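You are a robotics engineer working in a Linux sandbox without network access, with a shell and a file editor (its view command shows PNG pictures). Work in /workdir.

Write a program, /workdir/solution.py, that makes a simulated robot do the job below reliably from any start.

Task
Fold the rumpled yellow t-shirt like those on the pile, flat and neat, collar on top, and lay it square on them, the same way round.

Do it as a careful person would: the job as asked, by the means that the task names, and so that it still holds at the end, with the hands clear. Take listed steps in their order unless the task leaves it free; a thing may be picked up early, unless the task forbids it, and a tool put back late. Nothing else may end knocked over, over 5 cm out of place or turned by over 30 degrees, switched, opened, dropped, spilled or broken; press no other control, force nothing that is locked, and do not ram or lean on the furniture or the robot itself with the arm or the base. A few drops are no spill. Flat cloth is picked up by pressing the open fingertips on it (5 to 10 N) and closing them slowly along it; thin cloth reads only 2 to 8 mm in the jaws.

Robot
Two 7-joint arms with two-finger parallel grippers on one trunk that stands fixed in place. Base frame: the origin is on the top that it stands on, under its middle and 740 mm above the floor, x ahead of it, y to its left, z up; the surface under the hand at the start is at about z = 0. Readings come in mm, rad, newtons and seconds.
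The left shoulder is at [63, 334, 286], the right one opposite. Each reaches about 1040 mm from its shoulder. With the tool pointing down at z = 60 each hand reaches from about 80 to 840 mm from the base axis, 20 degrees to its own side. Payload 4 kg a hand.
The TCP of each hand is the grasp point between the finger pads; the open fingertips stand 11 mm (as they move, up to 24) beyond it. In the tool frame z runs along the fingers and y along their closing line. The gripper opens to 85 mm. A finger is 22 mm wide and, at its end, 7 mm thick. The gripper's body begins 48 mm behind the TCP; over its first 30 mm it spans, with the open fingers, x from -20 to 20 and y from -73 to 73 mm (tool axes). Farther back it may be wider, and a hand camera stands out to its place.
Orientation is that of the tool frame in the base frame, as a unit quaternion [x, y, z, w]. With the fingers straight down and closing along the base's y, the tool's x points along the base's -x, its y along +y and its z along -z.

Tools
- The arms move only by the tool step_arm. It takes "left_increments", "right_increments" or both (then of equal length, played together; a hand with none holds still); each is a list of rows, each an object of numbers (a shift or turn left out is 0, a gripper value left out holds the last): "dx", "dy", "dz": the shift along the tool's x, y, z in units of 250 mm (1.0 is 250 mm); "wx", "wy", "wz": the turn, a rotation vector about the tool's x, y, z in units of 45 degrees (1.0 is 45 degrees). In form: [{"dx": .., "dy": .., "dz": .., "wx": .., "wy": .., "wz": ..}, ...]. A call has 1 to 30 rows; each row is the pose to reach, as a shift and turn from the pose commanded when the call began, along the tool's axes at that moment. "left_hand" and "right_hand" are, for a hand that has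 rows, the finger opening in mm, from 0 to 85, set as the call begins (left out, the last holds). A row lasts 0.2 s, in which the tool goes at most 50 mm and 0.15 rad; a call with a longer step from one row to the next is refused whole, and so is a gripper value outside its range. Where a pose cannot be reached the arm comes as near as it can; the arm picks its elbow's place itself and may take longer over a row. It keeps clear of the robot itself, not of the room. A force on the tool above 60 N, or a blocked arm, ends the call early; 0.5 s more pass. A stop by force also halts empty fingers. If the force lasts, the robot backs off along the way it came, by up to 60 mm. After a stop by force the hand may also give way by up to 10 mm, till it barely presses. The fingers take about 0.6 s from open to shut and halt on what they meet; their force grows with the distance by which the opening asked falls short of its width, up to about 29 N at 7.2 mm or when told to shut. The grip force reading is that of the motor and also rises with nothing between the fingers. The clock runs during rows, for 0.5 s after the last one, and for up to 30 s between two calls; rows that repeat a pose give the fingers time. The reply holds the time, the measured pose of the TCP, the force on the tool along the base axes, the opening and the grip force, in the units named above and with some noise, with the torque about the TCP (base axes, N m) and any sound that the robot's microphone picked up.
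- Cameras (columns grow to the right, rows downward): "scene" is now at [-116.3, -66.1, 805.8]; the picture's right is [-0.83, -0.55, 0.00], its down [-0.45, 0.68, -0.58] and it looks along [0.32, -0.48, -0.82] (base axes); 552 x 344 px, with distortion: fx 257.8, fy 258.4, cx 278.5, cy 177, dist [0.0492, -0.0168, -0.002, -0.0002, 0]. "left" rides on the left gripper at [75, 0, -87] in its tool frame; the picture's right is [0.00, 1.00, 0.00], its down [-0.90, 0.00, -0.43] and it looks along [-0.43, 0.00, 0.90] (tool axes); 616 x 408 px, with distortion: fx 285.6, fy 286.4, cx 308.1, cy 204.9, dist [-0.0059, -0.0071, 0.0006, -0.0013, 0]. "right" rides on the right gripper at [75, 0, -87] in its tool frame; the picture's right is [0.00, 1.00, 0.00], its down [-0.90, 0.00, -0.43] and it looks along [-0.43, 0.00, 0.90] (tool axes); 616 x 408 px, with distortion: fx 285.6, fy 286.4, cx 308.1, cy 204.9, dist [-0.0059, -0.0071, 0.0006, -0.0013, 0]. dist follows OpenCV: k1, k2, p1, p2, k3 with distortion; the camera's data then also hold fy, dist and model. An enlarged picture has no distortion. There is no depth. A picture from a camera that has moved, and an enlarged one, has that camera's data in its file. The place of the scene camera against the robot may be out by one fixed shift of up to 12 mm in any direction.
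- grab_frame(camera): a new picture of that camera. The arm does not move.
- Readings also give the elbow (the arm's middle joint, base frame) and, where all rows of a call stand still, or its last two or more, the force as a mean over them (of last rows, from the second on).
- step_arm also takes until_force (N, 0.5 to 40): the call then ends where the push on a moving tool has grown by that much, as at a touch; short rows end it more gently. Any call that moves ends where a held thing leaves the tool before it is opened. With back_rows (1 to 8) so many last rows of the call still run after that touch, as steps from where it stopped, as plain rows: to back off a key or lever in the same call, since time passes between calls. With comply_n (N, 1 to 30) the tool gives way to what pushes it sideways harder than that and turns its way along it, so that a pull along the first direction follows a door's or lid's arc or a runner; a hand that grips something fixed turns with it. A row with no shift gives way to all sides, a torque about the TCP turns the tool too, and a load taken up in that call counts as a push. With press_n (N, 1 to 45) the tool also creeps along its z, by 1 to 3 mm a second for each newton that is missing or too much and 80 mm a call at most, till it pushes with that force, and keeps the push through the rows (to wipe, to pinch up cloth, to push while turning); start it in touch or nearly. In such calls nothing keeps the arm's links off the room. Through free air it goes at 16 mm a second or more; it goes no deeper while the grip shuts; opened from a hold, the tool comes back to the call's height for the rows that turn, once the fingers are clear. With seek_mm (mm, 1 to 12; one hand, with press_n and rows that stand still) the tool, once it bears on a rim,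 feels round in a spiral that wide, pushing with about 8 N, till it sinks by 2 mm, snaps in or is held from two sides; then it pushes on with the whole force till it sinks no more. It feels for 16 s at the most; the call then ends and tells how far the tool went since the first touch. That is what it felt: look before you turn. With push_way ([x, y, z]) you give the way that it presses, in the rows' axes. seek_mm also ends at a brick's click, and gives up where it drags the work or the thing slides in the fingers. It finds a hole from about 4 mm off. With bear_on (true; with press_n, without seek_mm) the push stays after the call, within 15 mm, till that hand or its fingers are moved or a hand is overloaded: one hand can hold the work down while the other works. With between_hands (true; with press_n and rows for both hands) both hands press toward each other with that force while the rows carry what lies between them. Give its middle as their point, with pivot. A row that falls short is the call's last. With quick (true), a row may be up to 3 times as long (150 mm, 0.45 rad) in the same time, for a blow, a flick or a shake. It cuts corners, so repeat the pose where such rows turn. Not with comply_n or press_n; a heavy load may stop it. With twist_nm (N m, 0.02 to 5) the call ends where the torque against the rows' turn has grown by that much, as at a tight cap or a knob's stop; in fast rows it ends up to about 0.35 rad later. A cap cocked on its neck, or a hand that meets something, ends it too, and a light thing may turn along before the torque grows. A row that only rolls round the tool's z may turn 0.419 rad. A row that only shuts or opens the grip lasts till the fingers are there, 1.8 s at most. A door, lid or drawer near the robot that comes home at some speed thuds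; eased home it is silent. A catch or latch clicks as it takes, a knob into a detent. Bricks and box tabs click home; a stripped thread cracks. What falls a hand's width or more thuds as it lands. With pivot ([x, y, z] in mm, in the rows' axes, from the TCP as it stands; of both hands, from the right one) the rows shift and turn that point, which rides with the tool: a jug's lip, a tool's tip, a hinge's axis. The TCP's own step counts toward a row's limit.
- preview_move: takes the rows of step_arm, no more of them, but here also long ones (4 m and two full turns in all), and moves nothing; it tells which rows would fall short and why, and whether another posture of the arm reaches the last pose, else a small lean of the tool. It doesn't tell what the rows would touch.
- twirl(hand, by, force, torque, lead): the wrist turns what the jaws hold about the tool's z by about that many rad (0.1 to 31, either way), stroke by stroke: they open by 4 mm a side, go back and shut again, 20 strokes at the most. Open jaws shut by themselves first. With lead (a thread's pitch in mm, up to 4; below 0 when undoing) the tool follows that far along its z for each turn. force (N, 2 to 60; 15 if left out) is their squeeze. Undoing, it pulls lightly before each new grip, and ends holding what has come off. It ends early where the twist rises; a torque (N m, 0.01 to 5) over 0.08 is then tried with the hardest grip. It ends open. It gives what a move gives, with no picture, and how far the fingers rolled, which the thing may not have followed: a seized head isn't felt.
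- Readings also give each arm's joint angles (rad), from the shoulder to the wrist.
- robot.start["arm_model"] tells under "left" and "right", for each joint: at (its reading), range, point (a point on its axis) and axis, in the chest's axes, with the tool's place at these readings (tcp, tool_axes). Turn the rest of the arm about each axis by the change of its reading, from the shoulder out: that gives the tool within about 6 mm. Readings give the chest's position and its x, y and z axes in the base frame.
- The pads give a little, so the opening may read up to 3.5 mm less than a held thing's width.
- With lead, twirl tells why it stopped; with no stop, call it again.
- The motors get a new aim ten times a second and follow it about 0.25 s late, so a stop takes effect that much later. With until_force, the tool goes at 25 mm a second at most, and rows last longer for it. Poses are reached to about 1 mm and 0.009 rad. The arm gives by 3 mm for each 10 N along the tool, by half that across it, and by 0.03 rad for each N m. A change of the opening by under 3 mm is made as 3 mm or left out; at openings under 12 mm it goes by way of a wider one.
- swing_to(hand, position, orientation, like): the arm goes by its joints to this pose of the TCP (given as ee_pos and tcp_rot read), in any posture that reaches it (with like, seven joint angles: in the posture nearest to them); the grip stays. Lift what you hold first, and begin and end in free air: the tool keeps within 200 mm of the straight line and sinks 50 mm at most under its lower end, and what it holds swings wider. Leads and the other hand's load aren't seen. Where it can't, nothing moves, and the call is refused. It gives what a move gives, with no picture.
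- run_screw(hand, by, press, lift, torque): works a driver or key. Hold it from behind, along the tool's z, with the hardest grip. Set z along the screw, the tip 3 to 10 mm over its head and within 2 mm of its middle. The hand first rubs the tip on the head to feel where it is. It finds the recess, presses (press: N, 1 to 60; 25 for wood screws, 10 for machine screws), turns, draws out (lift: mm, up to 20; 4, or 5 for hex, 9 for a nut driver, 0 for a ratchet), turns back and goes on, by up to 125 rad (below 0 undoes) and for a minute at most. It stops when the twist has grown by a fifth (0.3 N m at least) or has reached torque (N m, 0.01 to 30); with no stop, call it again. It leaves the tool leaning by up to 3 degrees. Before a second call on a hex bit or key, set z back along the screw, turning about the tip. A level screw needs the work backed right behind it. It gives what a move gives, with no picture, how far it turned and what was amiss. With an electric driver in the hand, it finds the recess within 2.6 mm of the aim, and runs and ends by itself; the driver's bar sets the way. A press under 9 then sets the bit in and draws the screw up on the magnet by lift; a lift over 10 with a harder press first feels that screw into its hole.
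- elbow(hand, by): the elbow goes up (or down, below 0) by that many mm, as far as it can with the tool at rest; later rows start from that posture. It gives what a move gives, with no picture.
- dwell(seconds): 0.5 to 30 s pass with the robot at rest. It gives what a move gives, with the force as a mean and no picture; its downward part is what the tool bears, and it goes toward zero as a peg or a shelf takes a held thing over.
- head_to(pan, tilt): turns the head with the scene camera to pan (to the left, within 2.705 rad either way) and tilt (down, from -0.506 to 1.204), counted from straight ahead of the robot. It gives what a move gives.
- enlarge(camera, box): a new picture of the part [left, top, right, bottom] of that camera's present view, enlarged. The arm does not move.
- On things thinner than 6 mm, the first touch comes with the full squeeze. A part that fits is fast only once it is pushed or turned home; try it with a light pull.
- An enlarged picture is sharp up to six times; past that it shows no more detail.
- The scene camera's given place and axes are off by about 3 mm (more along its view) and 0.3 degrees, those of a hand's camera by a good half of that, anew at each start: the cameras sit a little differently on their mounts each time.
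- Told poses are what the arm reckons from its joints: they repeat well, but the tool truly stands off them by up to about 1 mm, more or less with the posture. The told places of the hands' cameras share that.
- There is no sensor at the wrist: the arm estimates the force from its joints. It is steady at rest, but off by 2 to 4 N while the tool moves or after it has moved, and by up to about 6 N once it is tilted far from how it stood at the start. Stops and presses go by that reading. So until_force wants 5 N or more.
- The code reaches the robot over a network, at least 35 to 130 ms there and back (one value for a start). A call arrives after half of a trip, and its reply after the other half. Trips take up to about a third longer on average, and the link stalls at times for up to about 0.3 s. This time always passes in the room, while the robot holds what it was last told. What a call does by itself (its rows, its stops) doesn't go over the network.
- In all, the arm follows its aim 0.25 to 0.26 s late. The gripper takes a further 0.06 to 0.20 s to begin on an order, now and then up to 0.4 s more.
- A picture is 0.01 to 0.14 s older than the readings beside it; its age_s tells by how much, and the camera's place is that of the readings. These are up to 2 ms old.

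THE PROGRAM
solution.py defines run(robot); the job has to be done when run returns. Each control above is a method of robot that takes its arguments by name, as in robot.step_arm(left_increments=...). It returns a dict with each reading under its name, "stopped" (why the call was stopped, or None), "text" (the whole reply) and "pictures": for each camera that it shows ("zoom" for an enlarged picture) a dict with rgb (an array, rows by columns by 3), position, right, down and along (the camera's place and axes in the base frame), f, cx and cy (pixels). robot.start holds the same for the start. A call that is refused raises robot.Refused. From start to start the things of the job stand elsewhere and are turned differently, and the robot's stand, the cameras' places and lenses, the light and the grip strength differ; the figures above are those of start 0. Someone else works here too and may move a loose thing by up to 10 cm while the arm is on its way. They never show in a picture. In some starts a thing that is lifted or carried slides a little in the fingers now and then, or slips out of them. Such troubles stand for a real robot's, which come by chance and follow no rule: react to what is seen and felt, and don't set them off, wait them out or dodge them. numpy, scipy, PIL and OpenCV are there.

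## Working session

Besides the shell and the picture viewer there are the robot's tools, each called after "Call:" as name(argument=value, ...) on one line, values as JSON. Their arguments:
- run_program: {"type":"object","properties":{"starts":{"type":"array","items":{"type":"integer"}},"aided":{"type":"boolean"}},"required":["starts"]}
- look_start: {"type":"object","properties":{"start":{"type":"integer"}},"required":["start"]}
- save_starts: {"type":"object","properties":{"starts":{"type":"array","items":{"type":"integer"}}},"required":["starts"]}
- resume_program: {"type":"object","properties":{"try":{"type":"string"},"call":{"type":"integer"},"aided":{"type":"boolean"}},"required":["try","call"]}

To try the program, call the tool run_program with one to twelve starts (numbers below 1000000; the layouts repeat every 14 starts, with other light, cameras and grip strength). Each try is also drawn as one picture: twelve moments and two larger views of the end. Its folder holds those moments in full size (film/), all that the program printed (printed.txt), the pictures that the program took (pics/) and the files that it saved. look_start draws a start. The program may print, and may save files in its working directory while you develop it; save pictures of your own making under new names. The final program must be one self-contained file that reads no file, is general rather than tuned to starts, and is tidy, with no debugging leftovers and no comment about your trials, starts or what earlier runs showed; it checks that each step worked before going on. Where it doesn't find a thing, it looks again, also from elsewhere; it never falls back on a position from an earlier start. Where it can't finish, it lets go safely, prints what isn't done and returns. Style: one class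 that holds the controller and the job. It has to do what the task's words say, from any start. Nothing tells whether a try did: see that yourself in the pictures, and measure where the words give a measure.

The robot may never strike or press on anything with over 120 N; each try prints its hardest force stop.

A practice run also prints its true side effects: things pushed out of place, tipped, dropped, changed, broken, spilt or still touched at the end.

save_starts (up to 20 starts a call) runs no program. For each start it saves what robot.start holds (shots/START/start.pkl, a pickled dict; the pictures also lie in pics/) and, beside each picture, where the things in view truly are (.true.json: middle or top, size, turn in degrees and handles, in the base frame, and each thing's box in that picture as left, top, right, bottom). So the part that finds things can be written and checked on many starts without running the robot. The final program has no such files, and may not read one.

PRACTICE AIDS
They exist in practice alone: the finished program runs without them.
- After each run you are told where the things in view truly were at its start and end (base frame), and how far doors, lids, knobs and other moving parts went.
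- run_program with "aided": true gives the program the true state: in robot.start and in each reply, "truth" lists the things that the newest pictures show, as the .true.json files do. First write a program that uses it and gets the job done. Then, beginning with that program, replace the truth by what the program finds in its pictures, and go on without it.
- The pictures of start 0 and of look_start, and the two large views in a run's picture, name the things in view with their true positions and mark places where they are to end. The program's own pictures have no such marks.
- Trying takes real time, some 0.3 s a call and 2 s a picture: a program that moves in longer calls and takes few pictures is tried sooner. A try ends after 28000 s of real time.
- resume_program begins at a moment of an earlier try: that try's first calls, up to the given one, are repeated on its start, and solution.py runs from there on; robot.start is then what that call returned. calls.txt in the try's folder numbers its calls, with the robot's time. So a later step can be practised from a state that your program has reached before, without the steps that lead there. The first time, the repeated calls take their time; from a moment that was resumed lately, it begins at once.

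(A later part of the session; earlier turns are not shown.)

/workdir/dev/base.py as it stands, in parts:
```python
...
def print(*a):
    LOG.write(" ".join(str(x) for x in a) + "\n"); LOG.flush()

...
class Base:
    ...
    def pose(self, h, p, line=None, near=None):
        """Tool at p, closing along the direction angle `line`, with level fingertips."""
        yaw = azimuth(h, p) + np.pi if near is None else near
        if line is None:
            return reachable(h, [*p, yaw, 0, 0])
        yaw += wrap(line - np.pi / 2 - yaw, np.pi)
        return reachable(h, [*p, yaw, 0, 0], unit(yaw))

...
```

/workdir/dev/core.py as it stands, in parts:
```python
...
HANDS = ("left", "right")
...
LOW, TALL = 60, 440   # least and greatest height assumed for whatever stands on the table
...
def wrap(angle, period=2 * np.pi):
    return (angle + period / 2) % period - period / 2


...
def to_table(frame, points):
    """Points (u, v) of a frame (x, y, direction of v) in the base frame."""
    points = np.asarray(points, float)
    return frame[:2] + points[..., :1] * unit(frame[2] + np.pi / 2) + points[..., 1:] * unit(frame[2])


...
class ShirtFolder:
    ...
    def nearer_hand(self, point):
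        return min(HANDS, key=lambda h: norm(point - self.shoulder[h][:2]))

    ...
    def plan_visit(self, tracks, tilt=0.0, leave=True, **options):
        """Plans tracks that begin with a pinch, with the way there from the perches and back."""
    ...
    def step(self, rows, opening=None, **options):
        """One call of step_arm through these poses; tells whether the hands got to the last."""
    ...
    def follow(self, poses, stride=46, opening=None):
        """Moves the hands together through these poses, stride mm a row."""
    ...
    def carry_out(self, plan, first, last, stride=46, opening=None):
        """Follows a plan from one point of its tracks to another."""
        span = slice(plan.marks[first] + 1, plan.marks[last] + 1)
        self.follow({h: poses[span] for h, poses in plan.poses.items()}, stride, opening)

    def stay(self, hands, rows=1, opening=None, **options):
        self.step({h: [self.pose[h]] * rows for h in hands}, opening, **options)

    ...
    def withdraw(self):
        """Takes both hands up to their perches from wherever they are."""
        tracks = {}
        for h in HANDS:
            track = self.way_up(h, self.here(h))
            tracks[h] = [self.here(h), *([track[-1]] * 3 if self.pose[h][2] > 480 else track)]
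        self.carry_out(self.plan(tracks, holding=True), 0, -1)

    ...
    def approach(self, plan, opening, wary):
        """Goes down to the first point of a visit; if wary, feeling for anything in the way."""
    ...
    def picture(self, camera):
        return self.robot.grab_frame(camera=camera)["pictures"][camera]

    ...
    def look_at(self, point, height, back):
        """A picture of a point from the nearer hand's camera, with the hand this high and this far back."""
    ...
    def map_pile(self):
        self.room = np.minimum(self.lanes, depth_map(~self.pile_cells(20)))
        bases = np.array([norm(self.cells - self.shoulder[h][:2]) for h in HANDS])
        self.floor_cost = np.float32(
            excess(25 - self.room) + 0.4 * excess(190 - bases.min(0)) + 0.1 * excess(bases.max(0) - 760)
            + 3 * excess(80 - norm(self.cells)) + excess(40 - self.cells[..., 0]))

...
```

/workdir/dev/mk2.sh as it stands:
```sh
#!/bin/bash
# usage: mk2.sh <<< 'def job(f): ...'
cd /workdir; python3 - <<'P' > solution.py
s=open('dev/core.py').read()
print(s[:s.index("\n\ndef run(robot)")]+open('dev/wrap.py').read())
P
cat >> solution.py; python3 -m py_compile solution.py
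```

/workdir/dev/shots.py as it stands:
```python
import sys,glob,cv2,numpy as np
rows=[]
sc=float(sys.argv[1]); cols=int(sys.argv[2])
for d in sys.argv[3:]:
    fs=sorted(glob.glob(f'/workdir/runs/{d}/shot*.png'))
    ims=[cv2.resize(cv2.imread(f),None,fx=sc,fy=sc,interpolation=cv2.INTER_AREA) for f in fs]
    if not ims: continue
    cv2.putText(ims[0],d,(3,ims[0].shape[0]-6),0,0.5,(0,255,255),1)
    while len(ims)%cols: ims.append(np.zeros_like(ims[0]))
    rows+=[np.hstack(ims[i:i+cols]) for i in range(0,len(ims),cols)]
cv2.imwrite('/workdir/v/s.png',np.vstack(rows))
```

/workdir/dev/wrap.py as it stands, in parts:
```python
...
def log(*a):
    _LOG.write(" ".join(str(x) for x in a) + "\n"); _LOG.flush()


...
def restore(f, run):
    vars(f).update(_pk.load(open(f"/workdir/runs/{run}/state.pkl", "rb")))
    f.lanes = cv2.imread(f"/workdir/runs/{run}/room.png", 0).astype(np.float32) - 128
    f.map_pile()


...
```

View /workdir/v/s.png

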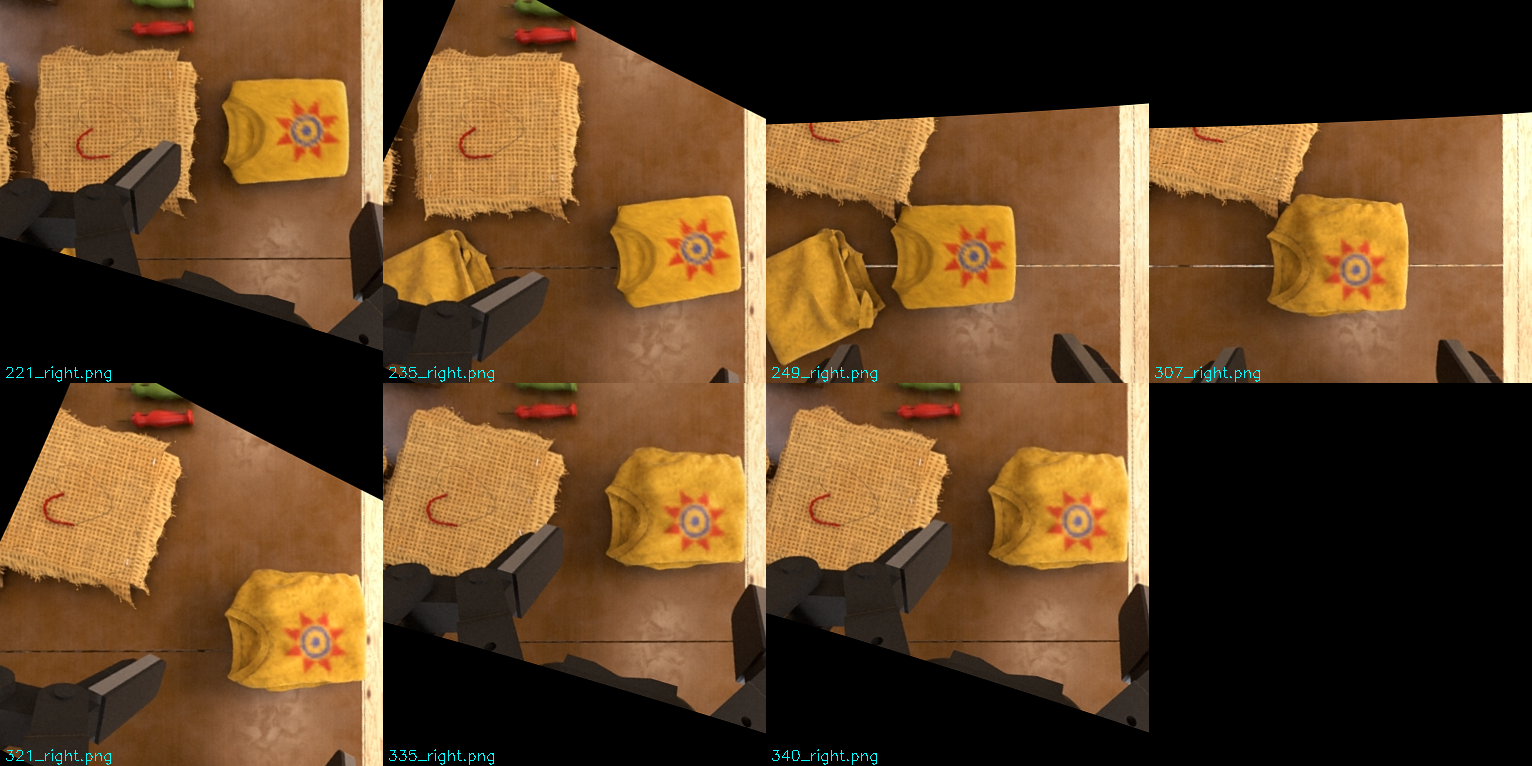

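```bash
cd /workdir; export OMP_NUM_THREADS=1; echo == 130; grep -B7 -E 'TROUBLE in (fold|finish_lay) ' runs/040_start130/log.txt | cut -c1-290; echo == 102; grep -B4 -E 'TROUBLE in lift' runs/040_start102/log.txt | cut -c1-290; grep -E 'STOPPED' runs/040_start102/log.txt | grep -v until_force | cut -c1-330; tail -8 runs/040_start102/log.txt | cut -c1-250; rm -f v/s.png; python3 dev/shots.py 0.7 8 040_start102
```

```text
== 130
    NOTE ["right hand out of reach, approached as far as the arm can: row 1 (row 1: the arm would meet the robot's body; short by 7.0 mm and 0.017 rad)", 'the right upper arm leant on something, up to 7 N']
  #234 [628.3] dwel  {'seconds': 0.5} 
    NOTE ['the right upper arm leant on something, up to 7 N']
  #235 [629.1] step 15 {} |l [82, 119, 308] F=[-1.7, -2.4, 1.5] w=3.2 g=21.2 j=[0.8, -0.2, -0.5, 2.0, -0.1, 1.3, 1.9] |r [68, -408, 319] F=[-2.9, -0.1, 8.5] w=2.0 g=33.5 j=[2.0, -1.6, -0.4, 2.0, -0.0, 1.9, -1.2] 
    NOTE ["right hand out of reach, approached as far as the arm can: row 1 (row 1: the arm would meet the robot's body; short by 19.0 mm and 0.017 rad)", 'the right upper arm leant on something, up to 7 N']
  #236 [630.2] dwel  {'seconds': 0.5} 
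    NOTE ['the right upper arm leant on something, up to 7 N']
  TROUBLE in finish_lay an arm was held up
--
  #401 [1004.9] dwel  {'seconds': 0.5} 
  #402 [1006.0] step 15 {} |l [90, 174, 38] F=[-0.6, -0.2, 0.9] w=4.0 g=32.7 j=[1.7, 0.8, -0.6, 2.5, 1.1, 0.9, -0.6] |r [241, 211, 48] F=[-0.3, 1.5, 0.2] w=5.6 g=22.4 j=[1.1, 1.0, -0.2, 1.1, 0.1, 1.2, -0.9] 
    NOTE ['left hand out of reach, approached as far as the arm can: row 1 (row 1: joint 4 at its end (1 is at the shoulder); short by 16.0 mm and 0.105 rad)']
  #403 [1007.0] dwel  {'seconds': 0.5} 
  #404 [1008.2] step 15 {} |l [90, 171, 40] F=[-1.4, 0.8, 0.0] w=4.0 g=33.1 j=[1.6, 0.9, -0.9, 2.5, 1.1, 1.0, -0.7] |r [244, 202, 59] F=[1.3, -1.3, 0.4] w=5.6 g=23.0 j=[1.1, 1.0, -0.2, 1.1, 0.1, 1.2, -0.9] 
    NOTE ['left hand out of reach, approached as far as the arm can: row 1 (row 1: joint 4 at its end (1 is at the shoulder); short by 16.0 mm and 0.105 rad)']
  #405 [1009.3] dwel  {'seconds': 0.5} 
  TROUBLE in fold an arm was held up
== 102
  #127 [340.4] step 1 {} |l [249, 138, 490] F=[-0.2, 0.2, -1.8] w=2.9 g=20.6 j=[0.8, -0.1, 0.0, 1.3, -0.0, 1.9, -2.4] |r [250, -135, 491] F=[1.9, 0.7, -2.1] w=3.6 g=2.9 j=[0.6, -0.1, -0.2, 1.3, -0.0, 1.9, 0.8] 
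  #128 [341.9] step 27 {'until_force': 5.5} |l [250, 153, 490] F=[0.7, 1.8, -1.1] w=2.9 g=20.6 j=[0.8, -0.1, 0.1, 1.4, 0.0, 1.9, -2.3] |r [250, -150, 490] F=[0.8, 0.6, -2.1] w=0.0 g=16.6 j=[0.6, -0.1, -0.1, 1.4, -0.0, 1.9, 0.8] STOPPED stopped in row 5 (right hand): the force on the tool c
    NOTE ["stopped in row 5 (right hand): the force on the tool changed by as much as was asked; the commanded pose now lies on the row's line, as far along as the tool got"]
  #129 [343.4] step 1 {} |l [250, 143, 490] F=[1.2, 0.7, -2.0] w=2.9 g=20.7 j=[0.8, -0.1, 0.0, 1.3, -0.0, 1.9, -2.3] |r [250, -140, 490] F=[0.9, 0.6, -0.6] w=0.0 g=16.9 j=[0.6, -0.1, -0.1, 1.3, -0.0, 1.9, 0.8] 
  TROUBLE in lift the shirt slipped out of the fingers
--
  #375 [934.4] step 12 {} |l [249, 120, 487] F=[1.1, 0.7, -1.8] w=4.0 g=2.8 j=[0.8, -0.0, -0.1, 1.3, -0.0, 1.9, 0.6] |r [247, -116, 487] F=[0.2, 2.0, -2.9] w=3.6 g=21.1 j=[0.5, -0.1, -0.4, 1.4, 0.1, 1.8, -1.4] 
  #376 [936.2] step 30 {'until_force': 5.5} |l [250, 141, 486] F=[1.5, 1.1, 0.0] w=0.0 g=16.8 j=[0.7, -0.1, -0.0, 1.4, -0.0, 1.9, 0.6] |r [247, -138, 487] F=[-0.4, 1.8, -1.7] w=3.6 g=21.3 j=[0.5, -0.1, -0.3, 1.4, 0.1, 1.8, -1.4] STOPPED stopped in row 7 (left hand): the force on the tool p
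    NOTE ['stopped in row 7 (left hand): the force on the tool passed its limit at 60 N (the readings are from after the stop); the commanded pose is now the measured one']
  #377 [936.9] step 1 {} |l [249, 135, 486] F=[1.1, 1.0, -0.2] w=0.0 g=17.3 j=[0.8, -0.1, -0.0, 1.4, -0.0, 1.9, 0.6] |r [246, -132, 487] F=[0.4, 2.6, -1.6] w=3.6 g=20.7 j=[0.5, -0.1, -0.3, 1.4, 0.1, 1.8, -1.4] 
  TROUBLE in lift the shirt slipped out of the fingers
  #421 [1041.0] step 26 {} |l [376, 183, 47] F=[0.8, -1.4, -0.6] w=3.2 g=7.1 j=[1.2, 0.7, 0.5, 2.3, 0.7, 0.3, -2.0] |r [378, -217, 46] F=[-0.6, 2.2, -1.1] w=5.2 g=20.4 j=[1.1, 0.7, 0.5, 2.3, 0.7, 0.2, -1.2] STOPPED stopped in row 24 (left hand): the arm was blocked (arm near the other arm); the commanded pose is now the measured
  #448 [1109.5] step 23 {} |l [375, 171, 44] F=[1.8, -2.5, -0.3] w=4.0 g=20.6 j=[1.0, 0.7, 0.0, 2.3, 1.4, 0.6, 0.1] |r [379, -204, 45] F=[-0.9, 2.8, -0.8] w=4.0 g=20.8 j=[1.2, 0.7, 0.6, 2.3, 0.6, 0.3, 1.4] STOPPED stopped in row 23 (left hand): the arm was blocked (arm near the other arm); the commanded pose is now the measured 
   < open_up pair
  TROUBLE in spread_out the shirt would not lie flat
  TROUBLE in attempt the shirt would not lie flat
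[1194s 5083r] > let_go ()
  #480 [1194.6] step 2 {'left_hand': 40.4, 'right_hand': 40.4} |l [216, 235, 540] F=[0.5, -0.9, 0.1] w=40.4 g=0.0 j=[0.4, -0.5, -0.1, 1.5, -0.0, 1.8, 2.2] |r [224, -244, 540] F=[-0.2, 0.8, -1.2] w=39.6 g=0.1 j=[0.5, -0.4, -0.1, 1.4, 0.1, 1.9, 2.2] 
  #481 [1195.3] step 1 {} |l [218, 235, 540] F=[0.0, -0.9, -0.3] w=40.4 g=0.1 j=[0.4, -0.4, -0.1, 1.5, -0.0, 1.8, 2.2] |r [224, -244, 540] F=[-0.9, 1.3, -2.5] w=39.6 g=0.0 j=[0.5, -0.4, -0.1, 1.4, 0.1, 1.9, 2.2] 
[1195s 5089r] > return_pile ()
END 5089.423199415207
```

View /workdir/v/s.png

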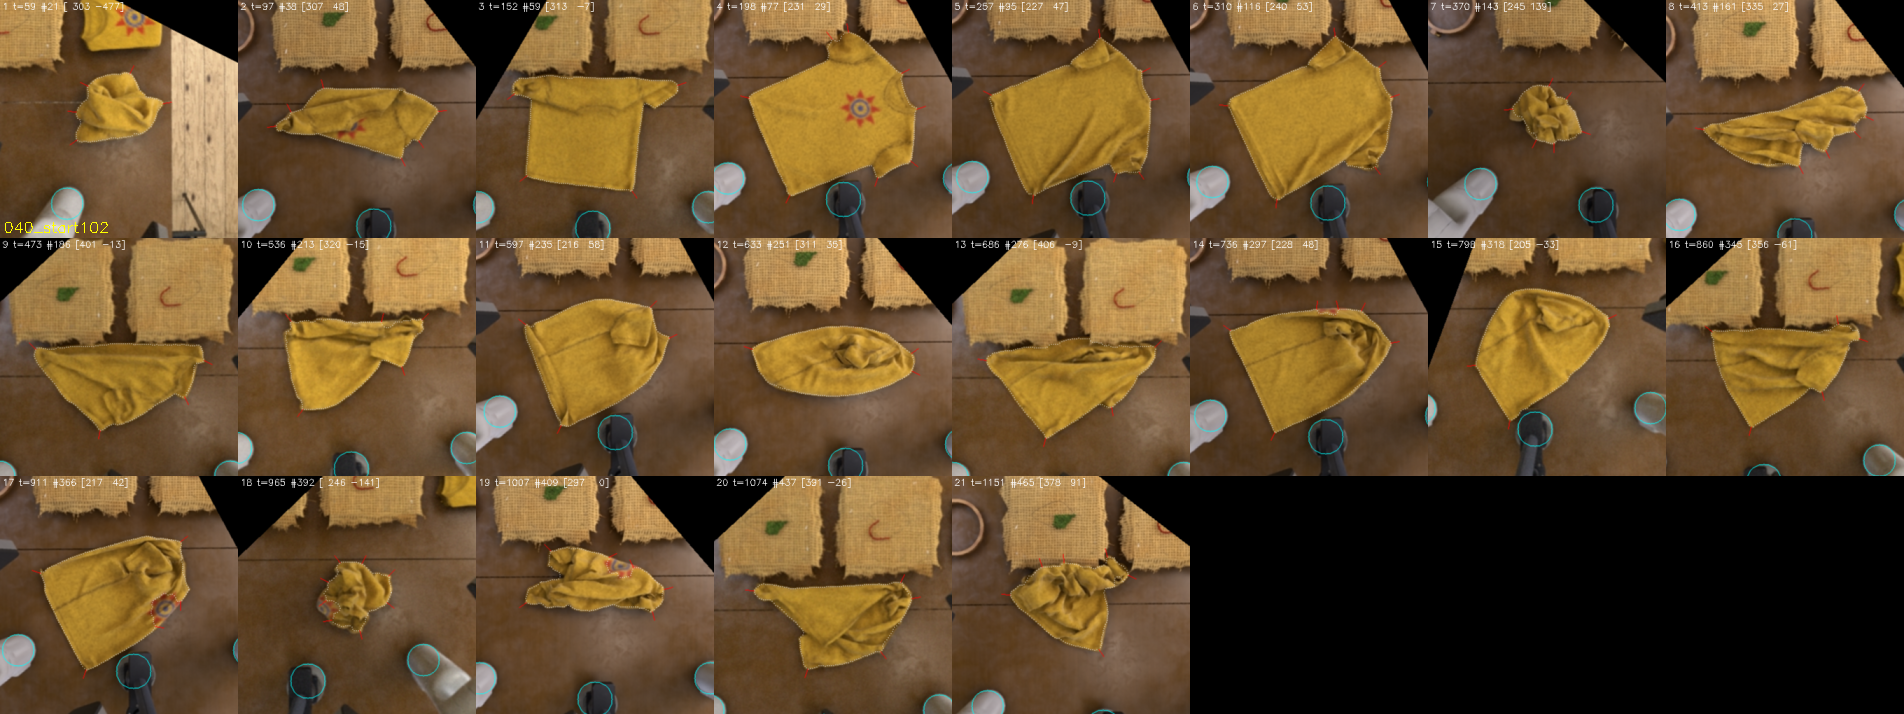

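```bash
cd /workdir; sed -n '/#122 /,/#126 /p;/#370 /,/#374 /p' runs/040_start102/log.txt | sed -E 's/ j=\[[^]]*\]//g' | cut -c1-200; python3 - <<'P'
import re,glob
for d in sorted(glob.glob('/workdir/runs/03[59]_*')+glob.glob('/workdir/runs/040_*')):
    L=[l for l in open(d+'/log.txt') if l.startswith('  #') or 'TROUBLE' in l]
    ev=[];prev=False
    for i,l in enumerate(L):
        m=re.findall(r'\|(\w) \[[^\]]*, (\d+)\] F=\[[^\]]*\] w=([\d.]+) g=([\d.]+)',l)
        weak=[(h,z,w,g) for h,z,w,g in m if 0.6<float(w)<12 and float(g)<9 and int(z)>100]
        if weak and not prev:
            nxt=''.join(L[i:i+5]); ev.append((l.split()[0],weak[0][2:],'STRETCH' if 'until_force' in ''.join(L[i:i+3]) else '', 'SLIP' if 'slipped' in nxt else ''))
        prev=bool(weak)
    sl=[L[i-1].split()[0] for i,l in enumerate(L) if 'slipped' in l and 'TROUBLE' not in L[i-1]]
    if ev or sl: print(d[-12:],ev,sl)
P
```

```text
  #122 [326.2] step 3 {'press_n': 7} |l [278, 272, 26] F=[0.7, 0.9, 6.8] w=32.4 g=0.5 |r [29, 148, 26] F=[1.7, -0.2, 6.5] w=32.0 g=0.7 
  #123 [331.9] step 2 {'press_n': 7, 'left_hand': 0.0, 'right_hand': 0.0} |l [278, 272, 27] F=[0.9, 0.5, 5.4] w=5.6 g=3.2 |r [29, 149, 27] F=[1.5, 1.0, 6.5] w=4.4 g=5.0 
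  #124 [334.3] step 3 {} |l [278, 272, 30] F=[-0.4, -0.1, -0.3] w=2.9 g=21.3 |r [28, 147, 27] F=[2.8, 1.8, 4.1] w=4.0 g=3.2 
   poses {'left': array([277.62, 273.39,  28.  ,   3.61,  -0.13,  -0.06]), 'right': array([ 29.48, 148.35,  28.  ,   3.61,  -0.19,  -0.09])}
  #125 [338.6] step 14 {} |l [252, 141, 488] F=[-1.1, -0.6, -1.7] w=2.9 g=20.8 |r [252, -135, 482] F=[-0.1, 0.5, -1.5] w=3.6 g=2.6 
  #126 [339.7] dwel  {'seconds': 0.5} 
  #370 [922.0] step 9 {} |l [131, -42, 107] F=[1.3, 0.7, -0.8] w=38.4 g=0.0 |r [355, -121, 108] F=[0.5, 1.3, -1.5] w=36.8 g=0.1 
  #371 [923.2] step 3 {} |l [131, -43, 27] F=[0.4, 0.6, -0.2] w=38.4 g=0.0 |r [357, -120, 28] F=[0.6, 0.3, 0.1] w=36.8 g=0.0 
  #372 [924.4] step 3 {'press_n': 7} |l [132, -44, 24] F=[0.1, 1.6, 8.4] w=39.3 g=1.4 |r [356, -119, 26] F=[-1.1, -0.3, 7.6] w=38.0 g=1.4 
  #373 [930.1] step 2 {'press_n': 7, 'left_hand': 0.0, 'right_hand': 0.0} |l [132, -44, 26] F=[0.2, 0.8, 8.2] w=4.8 g=4.1 |r [357, -119, 27] F=[0.1, 2.3, 6.1] w=3.6 g=21.1 
  #374 [931.2] step 3 {} |l [132, -43, 27] F=[0.7, 0.0, -0.6] w=4.4 g=3.1 |r [357, -120, 29] F=[0.4, 2.2, -2.2] w=3.6 g=20.9 
/035_start42 [('#106', ('4.1', '5.3'), '', '')] []
/035_start43 [('#111', ('3.5', '4.7'), 'STRETCH', ''), ('#261', ('3.5', '4.5'), 'STRETCH', ''), ('#282', ('3.5', '8.0'), 'STRETCH', '')] []
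/035_start44 [('#92', ('4.8', '4.4'), 'STRETCH', ''), ('#113', ('4.8', '3.7'), '', ''), ('#152', ('4.4', '4.3'), '', '')] []
/035_start45 [('#52', ('3.9', '5.5'), 'STRETCH', ''), ('#78', ('4.4', '5.4'), 'STRETCH', ''), ('#225', ('2.3', '8.7'), 'STRETCH', ''), ('#292', ('3.7', '6.2'), 'STRETCH', '')] []
/035_start46 [('#245', ('3.9', '6.2'), 'STRETCH', '')] []
/035_start47 [('#98', ('3.1', '2.9'), '', ''), ('#174', ('4.3', '5.8'), '', '')] []
/035_start48 [('#30', ('3.6', '4.9'), '', ''), ('#545', ('3.6', '5.2'), '', '')] []
/035_start49 [('#127', ('4.4', '5.6'), 'STRETCH', ''), ('#225', ('2.8', '7.0'), 'STRETCH', ''), ('#271', ('4.0', '3.8'), '', '')] []
/035_start50 [('#319', ('6.2', '1.8'), '', ''), ('#387', ('3.9', '5.9'), 'STRETCH', ''), ('#455', ('3.1', '2.4'), 'STRETCH', 'SLIP'), ('#497', ('3.9', '4.2'), 'STRETCH', '')] ['#457']
/035_start51 [('#122', ('4.3', '7.1'), '', '')] []
/035_start52 [('#98', ('4.1', '3.3'), 'STRETCH', ''), ('#351', ('4.1', '3.0'), '', '')] []
/035_start53 [('#69', ('4.5', '5.5'), 'STRETCH', ''), ('#90', ('4.8', '5.2'), '', ''), ('#396', ('3.6', '5.8'), 'STRETCH', '')] []
/039_start57 [('#99', ('3.2', '4.9'), 'STRETCH', ''), ('#141', ('4.9', '6.1'), 'STRETCH', ''), ('#283', ('4.1', '4.4'), 'STRETCH', '')] []
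/039_start59 [('#93', ('4.3', '3.0'), '', ''), ('#209', ('3.2', '8.4'), 'STRETCH', ''), ('#275', ('4.3', '1.9'), 'STRETCH', ''), ('#367', ('8.0', '5.6'), '', '')] []
/039_start60 [('#148', ('3.6', '6.3'), 'STRETCH', ''), ('#366', ('4.0', '2.9'), '', ''), ('#401', ('5.2', '3.2'), '', '')] []
/039_start61 [('#72', ('3.5', '8.1'), '', '')] []
/039_start63 [('#29', ('6.4', '7.5'), '', ''), ('#47', ('3.5', '8.5'), 'STRETCH', '')] []
/039_start64 [('#85', ('4.4', '4.8'), '', '')] []
/039_start67 [('#46', ('3.6', '3.7'), 'STRETCH', ''), ('#94', ('3.6', '2.9'), '', ''), ('#360', ('4.4', '4.9'), 'STRETCH', '')] ['#212']
/039_start74 [('#202', ('4.8', '6.7'), '', ''), ('#205', ('4.4', '5.3'), '', ''), ('#207', ('4.4', '5.5'), '', ''), ('#209', ('4.4', '5.9'), '', ''), ('#211', ('4.4', '5.6'), '', ''), ('#213', ('4.4', '5.5'), '', ''), ('#421', ('3.6', '2.6'), '', ''), ('#513', ('3.6', '8.7'), 'STRETCH', ''), ('#561', ('4.4', '5.1'), '', ''), ('#564', ('4.4', '4.7'), '', ''), ('#566', ('4.4', '4.9'), '', ''), ('#568', ('4.4', '5.2'), '', ''), ('#570', ('4.4', '5.4'), '', ''), ('#572', ('4.4', '5.1'), '', ''), ('#754', ('3.6', '8.3'), 'STRETCH', '')] []
/039_start88 [('#92', ('3.9', '6.5'), '', ''), ('#96', ('3.9', '6.9'), '', ''), ('#98', ('3.9', '6.8'), '', ''), ('#100', ('3.9', '6.1'), '', ''), ('#102', ('3.9', '6.8'), '', ''), ('#104', ('3.9', '6.7'), '', ''), ('#194', ('3.9', '6.5'), 'STRETCH', ''), ('#285', ('3.9', '5.5'), '', ''), ('#304', ('4.5', '8.2'), 'STRETCH', ''), ('#435', ('4.8', '6.0'), 'STRETCH', ''), ('#707', ('3.3', '4.9'), '', ''), ('#710', ('3.3', '5.9'), '', ''), ('#712', ('3.3', '5.6'), '', ''), ('#714', ('3.3', '5.7'), '', ''), ('#716', ('3.3', '6.1'), '', ''), ('#718', ('3.3', '6.4'), '', '')] []
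040_start100 [('#115', ('5.3', '3.8'), '', ''), ('#255', ('3.6', '7.3'), 'STRETCH', '')] []
040_start102 [('#125', ('3.6', '2.6'), '', ''), ('#127', ('3.6', '2.9'), 'STRETCH', 'SLIP'), ('#196', ('4.0', '5.1'), 'STRETCH', ''), ('#306', ('4.0', '5.1'), 'STRETCH', ''), ('#375', ('4.0', '2.8'), 'STRETCH', 'SLIP'), ('#418', ('3.2', '7.3'), 'STRETCH', '')] ['#129', '#377']
040_start104 [('#86', ('3.2', '5.9'), '', ''), ('#105', ('4.3', '3.5'), 'STRETCH', '')] []
040_start105 [('#86', ('3.8', '3.1'), '', ''), ('#123', ('3.5', '2.5'), '', '')] []
040_start106 [('#66', ('4.1', '8.2'), 'STRETCH', ''), ('#88', ('3.7', '5.6'), 'STRETCH', '')] []
040_start108 [('#91', ('2.0', '2.9'), 'STRETCH', 'SLIP'), ('#157', ('3.2', '6.9'), 'STRETCH', ''), ('#484', ('3.6', '8.5'), 'STRETCH', ''), ('#527', ('3.2', '6.2'), 'STRETCH', '')] ['#93']
040_start109 [('#113', ('4.2', '4.7'), '', ''), ('#237', ('8.0', '6.1'), '', ''), ('#241', ('8.0', '6.2'), '', '')] []
040_start111 [('#279', ('3.5', '6.7'), 'STRETCH', ''), ('#371', ('8.0', '8.0'), '', ''), ('#375', ('8.0', '8.4'), '', '')] []
040_start116 [('#73', ('3.7', '3.8'), 'STRETCH', ''), ('#94', ('3.9', '6.5'), '', ''), ('#113', ('4.4', '5.3'), '', ''), ('#219', ('7.6', '7.0'), '', '')] []
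040_start130 [('#124', ('4.0', '4.2'), '', ''), ('#276', ('3.2', '8.0'), 'STRETCH', ''), ('#278', ('3.6', '8.6'), '', '')] []
040_start144 [('#104', ('4.3', '8.4'), 'STRETCH', '')] []
040_start158 [('#48', ('2.9', '7.3'), 'STRETCH', '')] []
```

```bash
cd /workdir; grep -B12 'TROUBLE in finish_lay' runs/040_start130/log.txt | grep -E ' > |#23[0-3]' | sed -E 's/ F=\[[^]]*\] w=[0-9.]* g=[0-9.]*//g' | cut -c1-200; grep -E '> fold \(|poses' runs/040_start130/log.txt | tail -2 | cut -c1-200; grep -B3 'TROUBLE in pinch' runs/040_start130/log.txt | sed -E 's/ j=\[[^]]*\]//g' | cut -c1-150;  grep -h -o '> finish_lay ({cost=[0-9]*' runs/040_*/log.txt | grep -o '[0-9]*$' | sort -n | tail -12 | tr '\n' ' '; grep -h 'leant' runs/040_*/log.txt | grep -o "the [a-z ]*leant[^']*" | sort | uniq -c
export OMP_NUM_THREADS=1; python3 - <<'P'
import cv2,numpy as np
for s in (116,144,158,130,102,104,106,108):
    l=cv2.imread(f'/workdir/runs/040_start{s}/room.png',0).astype(float)-128
    print(s,[int(-250+2*(250+np.argmax(l[int((y+1000)/2),250:]<=0))) for y in (-350,-330,-310,-290,-250,-200,-100,100,200)], 'wall',[int(-1000+2*(250-np.argmax(l[250::-1,int((x+250)/2)]<=0))) for x in (250,300,350,400,450)])
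P
```

```text
[618s 2129r] > finish_lay ({cost=142.56}, [ 249.5 -136. ])
  #231 [624.1] step 27 {} |l [56, 118, 323] j=[0.8, -0.3, -0.6, 2.0, -0.1, 1.4, 1.9] |r [54, -406, 329] j=[1.6, -1.7, -0.0, 2.0, -0.0, 1.9, -0.7] 
  #232 [625.2] dwel  {'seconds': 0.5} 
  #233 [627.2] step 16 {} |l [74, 118, 312] j=[0.8, -0.3, -0.5, 2.0, -0.1, 1.3, 1.9] |r [68, -408, 319] j=[2.0, -1.6, -0.4, 2.0, -0.0, 1.9, -1.2] 
[980s 4048r] > fold ({cost=59.12}, 38, the hem)
   poses {'left': array([ 80.79, 185.64,  28.  ,   0.32,   0.7 ,   0.12]), 'right': array([233.38, 235.54,  28.  ,   3.46,  -0.1 ,  -0.14])}
  #106 [299.6] step 2 {} |l [417, -76, 84] F=[-1.6, 2.0, -0.1] w=32.5 g=0.0 |r [166, -153, 84] F=[-1.2, 0.9, -0.5] w=32.5 g=0.0 
  #107 [301.4] step 8 {'until_force': 9} |l [418, -76, 63] F=[-3.0, 0.5, 1.2] w=32.5 g=0.1 |r [167, -153, 63] F=[1.9, 0.4, 1.4] w=32.5 g=0.0 STOPPED s
    NOTE ["stopped in row 5 (left hand): the force on the tool changed by as much as was asked; the commanded pose now lies on the row's line, as far 
  TROUBLE in pinch something is in the way of the fingers
38 38 38 39 39 40 44 47 50 60 77 142       1 the right upper arm leant on something, up to 5 N
      5 the right upper arm leant on something, up to 7 N
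116 [702, 470, 456, 460, 468, 460, 432, 462, 460] wall [-622, -628, -636, -624, -622]
144 [710, 470, 462, 448, 462, 456, 428, 452, 440] wall [-604, -606, -912, -604, -600]
158 [704, 470, 456, 452, 436, 456, 450, 454, 452] wall [-618, -628, -632, -620, -616]
130 [708, 468, 452, 454, 464, 456, 452, 456, 434] wall [-612, -620, -966, -616, -614]
102 [704, 458, 444, 444, 452, 444, 442, 450, 446] wall [-618, -620, -626, -618, -610]
104 [804, 564, 556, 542, 556, 528, 522, 546, 532] wall [-606, -606, -614, -500, -500]
106 [800, 562, 550, 548, 558, 552, 548, 554, 532] wall [-620, -622, -622, -620, -620]
108 [808, 568, 552, 552, 562, 554, 552, 558, 536] wall [-616, -618, -618, -616, -616]
```

```bash
cd /workdir; export OMP_NUM_THREADS=1; python3 dev/t31.py 035 039 2>&1 | cut -c1-100 | awk '{print $1,$2,$8,$9,$10,$11,$12,$13,$14,$15,$16,$17,$18,$19,$20}' | cut -c1-80; cat > dev/job41.py <<'P'
def job(f):
    OPEN = 26
    restore(f, "040_start144")
    f.pile.frame = np.array([351., -320, 1.57]); f.laden = True; f.map_pile()
    def see():
        f.picture("right"); f.picture("left")
    see()
    f.stay(HANDS, 2, OPEN)
    see()
    f.follow({h: [f.pose[h] + [0, 0, 80, 0, 0, 0]] for h in HANDS}, 35)
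    see()
    f.withdraw()
    f.look_at(f.pile.frame[:2], 400, 130)
P
dev/mk2.sh < dev/job41.py
```

```text
035_start42 A over v+ 12 v- -8 u+ -2 u- 4 emb [-5. 28.] berth
035_start44 B over v+ 3 v- 27 u+ 2 u- 12 emb [-24. -28.] berth
035_start45 B over v+ 17 v- 4 u+ 1 u- 2 emb [-10. 26.] berth
035_start47 B over v+ 4 v- 8 u+ -4 u- -4 emb [-15. -7.] berth
035_start48 A over v+ 11 v- -3 u+ 12 u- 3 emb [-8. 28.] berth
035_start49 B over v+ 10 v- 1 u+ -4 u- 5 emb [-11. 13.] berth
035_start50 A over v+ 4 v- -5 u+ 13 u- 8 emb [-7. 27.] berth
035_start50 A over v+ 9 v- 1 u+ 9 u- 13 emb [-17. 19.] berth
035_start51 A over v+ 1 v- 4 u+ 7 u- -3 emb [-3. 11.] berth
035_start51 A over v+ 2 v- -2 u+ -0 u- 2 emb [-12. 13.] berth
035_start52 A over v+ -0 v- -3 u+ 6 u- -1 emb [ 1. 16.]
035_start53 A over v+ -1 v- -7 u+ 1 u- 7 emb [-12. 9.] berth
035_start53 A over v+ -4 v- -8 u+ -0 u- 4 emb [ 2. 15.]
039_start57 A over v+ 15 v- -4 u+ -1 u- 10 emb [-6. 23.] berth
039_start58 B over v+ 1 v- 9 u+ 7 u- 2 emb [-3. 4.] berth
039_start59 B over v+ 7 v- 4 u+ -4 u- 1 emb [-7. 11.] berth
039_start60 A over v+ 8 v- -1 u+ 0 u- -8 emb [-1. 17.] berth
039_start61 B over v+ 13 v- 7 u+ 1 u- 10 emb [-3. 16.] berth
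039_start62 A over v+ -3 v- 7 u+ 3 u- 4 emb [-9. 5.] berth
039_start63 B over v+ 6 v- 8 u+ -0 u- 1 emb [-5. 4.] berth
039_start64 A over v+ 7 v- 3 u+ 8 u- -3 emb [ 2. 10.]
039_start66 A over v+ 17 v- -7 u+ 7 u- 6 emb [-3. 36.] berth
039_start66 A over v+ 8 v- -6 u+ -2 u- 6 emb [-0. 27.] berth
039_start67 A over v+ 11 v- -6 u+ 8 u- -2 emb [-7. 33.] berth
```

Call:
resume_program(try="040_start144", call=213, aided=true)

```text
start 144: the program ran to its end; ended at 560 s after 16 calls; force stops 0; side effects: print pile was pushed out of place; picture: runs/041_start144/film.png
truly, at the start (base frame, mm): yellow t-shirt middle [324.0, -465.0, 26.0], its own corners (two of the hem, then the upper outer ends) [[307.0, -457.0, 1.0], [334.0, -518.0, 1.0], [352.0, -556.0, 5.0], [266.0, -385.0, 1.0]], the middle of its top edge [311.0, -580.0, 1.0], 24% lying open; heart practice frame middle [581.0, -187.0, 25.0], turned 90.0 degrees; leaf practice frame middle [578.0, 139.0, 25.0], turned 90.0 degrees; folded yellow t-shirt middle [582.0, -485.0, 31.0], turned 1.0 degrees; folded yellow t-shirt middle [589.0, -474.0, 10.0], turned -1.0 degrees
truly, at the end (base frame, mm): yellow t-shirt middle [346.0, -324.0, 56.0], its own corners (two of the hem, then the upper outer ends) [[306.0, -236.0, 43.0], [389.0, -236.0, 49.0], [352.0, -249.0, 61.0], [290.0, -296.0, 62.0]], the middle of its top edge [334.0, -206.0, 40.0], 27% lying open
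truly, parts that move: staple gun lever turns from 0 (shut) to 20 (open) degrees: -0 at the start, -0 to -0 on the way, -0 at the end
```

```bash
cd /workdir; export OMP_NUM_THREADS=1; rm -f v/s.png; python3 - <<'P'
import glob,cv2,numpy as np
fs=[f for f in sorted(glob.glob('runs/041_start144/pics/*.png')) if '/000_' not in f]
print(fs)
ims=[cv2.resize(cv2.imread(f),None,fx=0.62,fy=0.62,interpolation=cv2.INTER_AREA) for f in fs]
ims.append(cv2.resize(cv2.imread('runs/040_start144/film/10_613s.png'),ims[0].shape[1::-1]))
cv2.imwrite('v/s.png',np.vstack([np.hstack(ims[0::2]),np.hstack(ims[1::2])]))
P
grep CORNERS runs/041_start144/log.txt
```

```text
['runs/041_start144/pics/252_right.png', 'runs/041_start144/pics/253_left.png', 'runs/041_start144/pics/255_right.png', 'runs/041_start144/pics/256_left.png', 'runs/041_start144/pics/258_right.png', 'runs/041_start144/pics/259_left.png', 'runs/041_start144/pics/266_right.png']
    CORNERS [[279, -195, 43], [265, -395, 69], [426, -390, 78], [442, -223, 50]] [346.0, -320.0, 61.0]
    CORNERS [[279, -195, 43], [265, -395, 69], [426, -390, 78], [442, -223, 50]] [346.0, -320.0, 61.0]
    CORNERS [[280, -194, 42], [266, -400, 74], [430, -395, 65], [442, -223, 49]] [346.0, -321.0, 59.0]
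    CORNERS [[280, -194, 42], [266, -400, 74], [430, -395, 65], [442, -223, 49]] [346.0, -321.0, 59.0]
    CORNERS [[280, -194, 42], [270, -421, 71], [430, -417, 58], [442, -223, 50]] [346.0, -324.0, 56.0]
    CORNERS [[280, -194, 42], [270, -421, 71], [430, -417, 58], [442, -223, 50]] [346.0, -324.0, 56.0]
    CORNERS [[280, -194, 42], [270, -421, 71], [430, -417, 58], [442, -223, 50]] [346.0, -324.0, 56.0]
```

View /workdir/v/s.png

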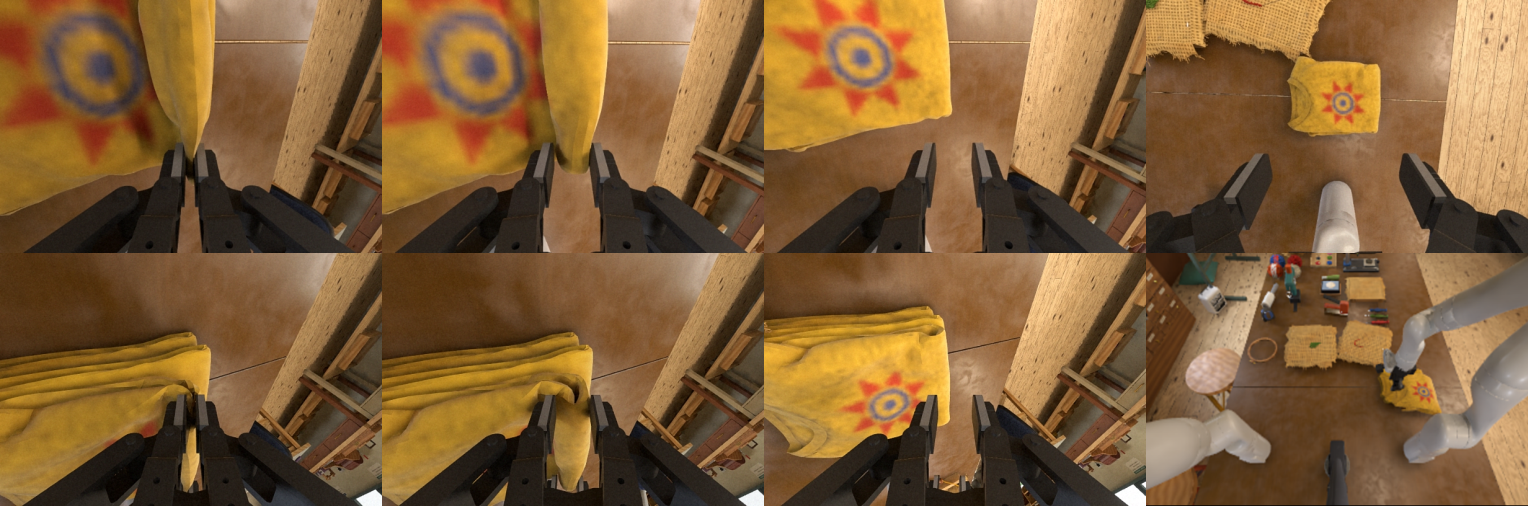

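```bash
cd /workdir; cat > dev/job42.py <<'P'
def job(f):
    restore(f, "040_start144")
    f.pile.frame = np.array([351., -320, 1.57]); f.laden = True; f.map_pile()
    f.stay(HANDS, 2, 26)
    f.follow({h: [f.pose[h] + [0, 0, 80, 0, 0, 0]] for h in HANDS}, 35)
    f.withdraw()
    f.picture("right")
    self = f
    pile, hand = self.pile, self.nearer_hand(self.pile.frame[:2])
    spots = [(u, v) for v in (-0.41, -0.2, 0, 0.18, 0.35) for u in (-0.26, 0.26)]
    plan = self.plan_visit({hand: [(*to_table(pile.frame, pile.size * spot), pile.top + 90, pile.frame[2] + np.pi / 2, 0)
                                   for spot in spots]}, tall=2 * LOW, neat=True)
    self.approach(plan, 45, False)
    f.picture("right")
    for i in range(3, 6):
        over = self.pose[hand]
        self.step({hand: [over - [0, 0, z, 0, 0, 0] for z in range(10, 71, 10)]}, until_force=10)
        f.picture("right")
        self.follow({hand: [over]}, 30)
        self.carry_out(plan, i, i + 1)
        f.picture("right")
P
dev/mk2.sh < dev/job42.py
```

```text
(no output)
```

Call:
resume_program(try="040_start144", call=213, aided=true)

```text
start 144: the program ran to its end; ended at 583 s after 26 calls; force stops 0; side effects: print pile was pushed out of place; picture: runs/042_start144/film.png
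truly, at the start (base frame, mm): yellow t-shirt middle [324.0, -465.0, 26.0], its own corners (two of the hem, then the upper outer ends) [[307.0, -457.0, 1.0], [334.0, -518.0, 1.0], [352.0, -556.0, 5.0], [266.0, -385.0, 1.0]], the middle of its top edge [311.0, -580.0, 1.0], 24% lying open; heart practice frame middle [581.0, -187.0, 25.0], turned 90.0 degrees; leaf practice frame middle [578.0, 139.0, 25.0], turned 90.0 degrees; folded yellow t-shirt middle [582.0, -485.0, 31.0], turned 1.0 degrees; folded yellow t-shirt middle [589.0, -474.0, 10.0], turned -1.0 degrees
truly, at the end (base frame, mm): yellow t-shirt middle [343.0, -368.0, 52.0], its own corners (two of the hem, then the upper outer ends) [[318.0, -276.0, 43.0], [400.0, -291.0, 47.0], [363.0, -295.0, 61.0], [291.0, -331.0, 60.0]], the middle of its top edge [353.0, -253.0, 43.0], 27% lying open; folded yellow t-shirt middle [348.0, -323.0, 31.0], turned 0.0 degrees; folded yellow t-shirt middle [352.0, -310.0, 10.0], turned 1.0 degrees; heart practice frame middle [600.0, -152.0, 26.0], turned 74.0 degrees
```

```bash
cd /workdir; grep -E 'CORNERS|^  #' runs/042_start144/log.txt | sed -E 's/ F=.*//' | cut -c1-120 | grep -v picture
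```

```text
  #1 [540.2] dwel  {'seconds': 0.5} 
  #2 [541.8] step 2 {'left_hand': 26.0, 'right_hand': 26.0} |l [427, -369, 104]
  #3 [543.4] step 3 {} |l [426, -368, 184]
  #4 [550.0] step 28 {} |l [144, 166, 539]
    CORNERS [[280, -194, 42], [270, -421, 71], [430, -417, 57], [442, -223, 50]] [346.0, -324.0, 56.0]
  #6 [554.8] swin 0 {'hand': 'left'} |l [217, 437, 541]
  #7 [561.6] swin 0 {'hand': 'right'} |r [239, -375, 539]
  #8 [562.7] step 2 {'quick': True, 'right_hand': 45.0} |r [399, -412, 490]
  #9 [564.7] step 7 {} |r [399, -412, 209]
  #10 [565.8] step 3 {} |r [398, -412, 129]
    CORNERS [[280, -194, 42], [270, -421, 71], [430, -417, 57], [442, -223, 50]] [346.0, -324.0, 56.0]
  #12 [569.4] step 7 {'until_force': 10} |r [399, -415, 69]
    CORNERS [[269, -428, 62], [431, -428, 43], [454, -245, 48], [295, -203, 46]] [351.0, -338.0, 55.0]
  #14 [570.6] step 3 {} |r [398, -410, 128]
  #15 [571.8] step 3 {} |r [302, -409, 129]
    CORNERS [[267, -431, 59], [429, -440, 52], [456, -251, 47], [299, -206, 46]] [352.0, -342.0, 56.0]
  #17 [575.2] step 7 {'until_force': 10} |r [301, -411, 71]
    CORNERS [[260, -439, 49], [417, -459, 42], [451, -265, 45], [294, -216, 46]] [346.0, -353.0, 53.0]
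  #19 [576.2] step 2 {} |r [304, -411, 128]
  #20 [577.6] step 3 {} |r [400, -363, 128]
    CORNERS [[252, -441, 55], [415, -461, 38], [450, -269, 45], [293, -219, 45]] [344.0, -356.0, 54.0]
  #22 [581.0] step 7 {'until_force': 10} |r [400, -365, 70]
    CORNERS [[253, -453, 46], [414, -460, 25], [457, -286, 47], [303, -228, 46]] [344.0, -366.0, 51.0]
  #24 [582.0] step 2 {} |r [398, -363, 128]
  #25 [583.2] step 3 {} |r [302, -363, 127]
    CORNERS [[248, -452, 52], [412, -461, 22], [458, -287, 46], [285, -243, 48]] [343.0, -368.0, 52.0]
```

```bash
cd /workdir; for b in 033 034 035 039 040; do echo -n "$b: "; for d in runs/${b}_*; do p=$(grep -c '> pat' $d/log.txt); grep -B6 -E '< misfit' $d/log.txt | grep 'TRUTH \[\[' | tail -1 | awk -v p=$p '{printf "%s(%s) ", $NF, p}'; done; echo; done; for r in 036_start39 037_start39 038_start39 041_start144 042_start144; do echo -n "$r: "; grep 'TRUTH \[\[' runs/$r/log.txt | awk '{printf "%s ", $NF}'; echo; done; sed -n '/^def job/,$p' runs/038_start39/solution.py | head -40
```

```text
033: 81.0(0) 78.0(0) 86.0(0) 85.0(0) 78.0(0) 83.0(0) 
034: 81.0(0) 84.0(0) 78.0(0) 88.0(0) 82.0(0) 77.0(0) 
035: 78.0(0) 77.0(0) 82.0(0) 80.0(0) 83.0(0) 81.0(0) 79.0(0) 87.0(0) 87.0(0) 81.0(0) 
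039: 74.0(1) 70.0(1) 77.0(1) 77.0(1) 73.0(1) 69.0(1) 71.0(1) 72.0(1) 72.0(2) 
040: 77.0(1) 70.0(1) 73.0(1) 73.0(1) 68.0(2) 72.0(1) 71.0(1) 76.0(1) 
036_start39: 88.0 
037_start39: 88.0 88.0 77.0 77.0 
038_start39: 86.0 84.0 83.0 79.0 76.0 76.0 76.0 76.0 75.0 75.0 74.0 73.0 74.0 74.0 
041_start144: 105.0 105.0 101.0 101.0 87.0 87.0 87.0 
042_start144: 87.0 87.0 87.0 85.0 80.0 80.0 76.0 78.0 
def job(f):
    restore(f, "034_start39")
    f.pile.frame = np.array([421., -296, 1.61]); f.map_pile()
    f.park("left")
    f.swing("right", f.perch_pose("right", 0.0))
    yaw = f.pose["right"][3] + wrap(f.pile.frame[2] + np.pi - f.pose["right"][3])
    for v in (-98, -65, -32, 0, 32, 65, 95, -80, -48, -16, 16, 48, 80):
        for u in (-50, 50):
            top = np.array([*to_table(f.pile.frame, (u, v)), 120, yaw, 0, 0])
            f.follow({"right": [top]}, 46, 45)
            f.step({"right": [top - [0, 0, z, 0, 0, 0] for z in range(10, 61, 10)]}, until_force=10)
            f.follow({"right": [top]}, 30)
        log("ROW", v); f.picture("right")
    f.withdraw()
    f.look_at(f.pile.frame[:2], 400, 130)
```

```bash
cd /workdir; cat > dev/job43.py <<'P'
def job(f):
    restore(f, "040_start144")
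    f.pile.frame = np.array([351., -320, 1.57]); f.laden = True; f.map_pile()
    f.stay(HANDS, 2, 26)
    f.follow({h: [f.pose[h] + [0, 0, 80, 0, 0, 0]] for h in HANDS}, 35)
    f.follow({"left": [f.pose["left"] + [0, 250, 120, 0, 0, 0]]}, 110)
    pile, hand = f.pile, "right"
    yaw = f.pose[hand][3] + wrap(pile.frame[2] + np.pi - f.pose[hand][3], np.pi)
    for u, v in ((-0.26, -0.41), (0.26, -0.41), (-0.26, -0.2), (0.26, -0.2), (-0.26, 0), (0.26, 0)):
        over = np.array([*to_table(pile.frame, pile.size * (u, v)), 125, yaw, 0, 0])
        f.follow({hand: [over]}, 46, 45)
        f.follow({hand: [over - [0, 0, 44, 0, 0, 0]]}, 15)
        f.follow({hand: [over]}, 30)
        f.picture("right")
    f.follow({hand: [over - [0, 0, 50, 0, 0, 0]]}, 15)
    f.picture("right")
    f.step({hand: [over - [0, 0, z, 0, 0, 0] for z in (57, 65)]}, until_force=10)
    f.picture("right")
P
dev/mk2.sh < dev/job43.py
```

```text
(no output)
```

Call:
resume_program(try="040_start144", call=213, aided=true)

```text
start 144: the program ran to its end; ended at 573 s after 32 calls; force stops 0; side effects: print pile was pushed out of place; print tee is still touched; picture: runs/043_start144/film.png
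truly, at the start (base frame, mm): yellow t-shirt middle [324.0, -465.0, 26.0], its own corners (two of the hem, then the upper outer ends) [[307.0, -457.0, 1.0], [334.0, -518.0, 1.0], [352.0, -556.0, 5.0], [266.0, -385.0, 1.0]], the middle of its top edge [311.0, -580.0, 1.0], 24% lying open; heart practice frame middle [581.0, -187.0, 25.0], turned 90.0 degrees; leaf practice frame middle [578.0, 139.0, 25.0], turned 90.0 degrees; folded yellow t-shirt middle [582.0, -485.0, 31.0], turned 1.0 degrees; folded yellow t-shirt middle [589.0, -474.0, 10.0], turned -1.0 degrees
truly, at the end (base frame, mm): yellow t-shirt middle [331.0, -327.0, 52.0], its own corners (two of the hem, then the upper outer ends) [[286.0, -243.0, 42.0], [367.0, -237.0, 50.0], [334.0, -252.0, 59.0], [282.0, -301.0, 47.0]], the middle of its top edge [313.0, -207.0, 40.0], 27% lying open; folded yellow t-shirt middle [348.0, -323.0, 31.0], turned 0.0 degrees; folded yellow t-shirt middle [353.0, -311.0, 10.0], turned 1.0 degrees; heart practice frame middle [600.0, -152.0, 26.0], turned 74.0 degrees; leaf practice frame middle [581.0, 147.0, 25.0], turned 90.0 degrees
```

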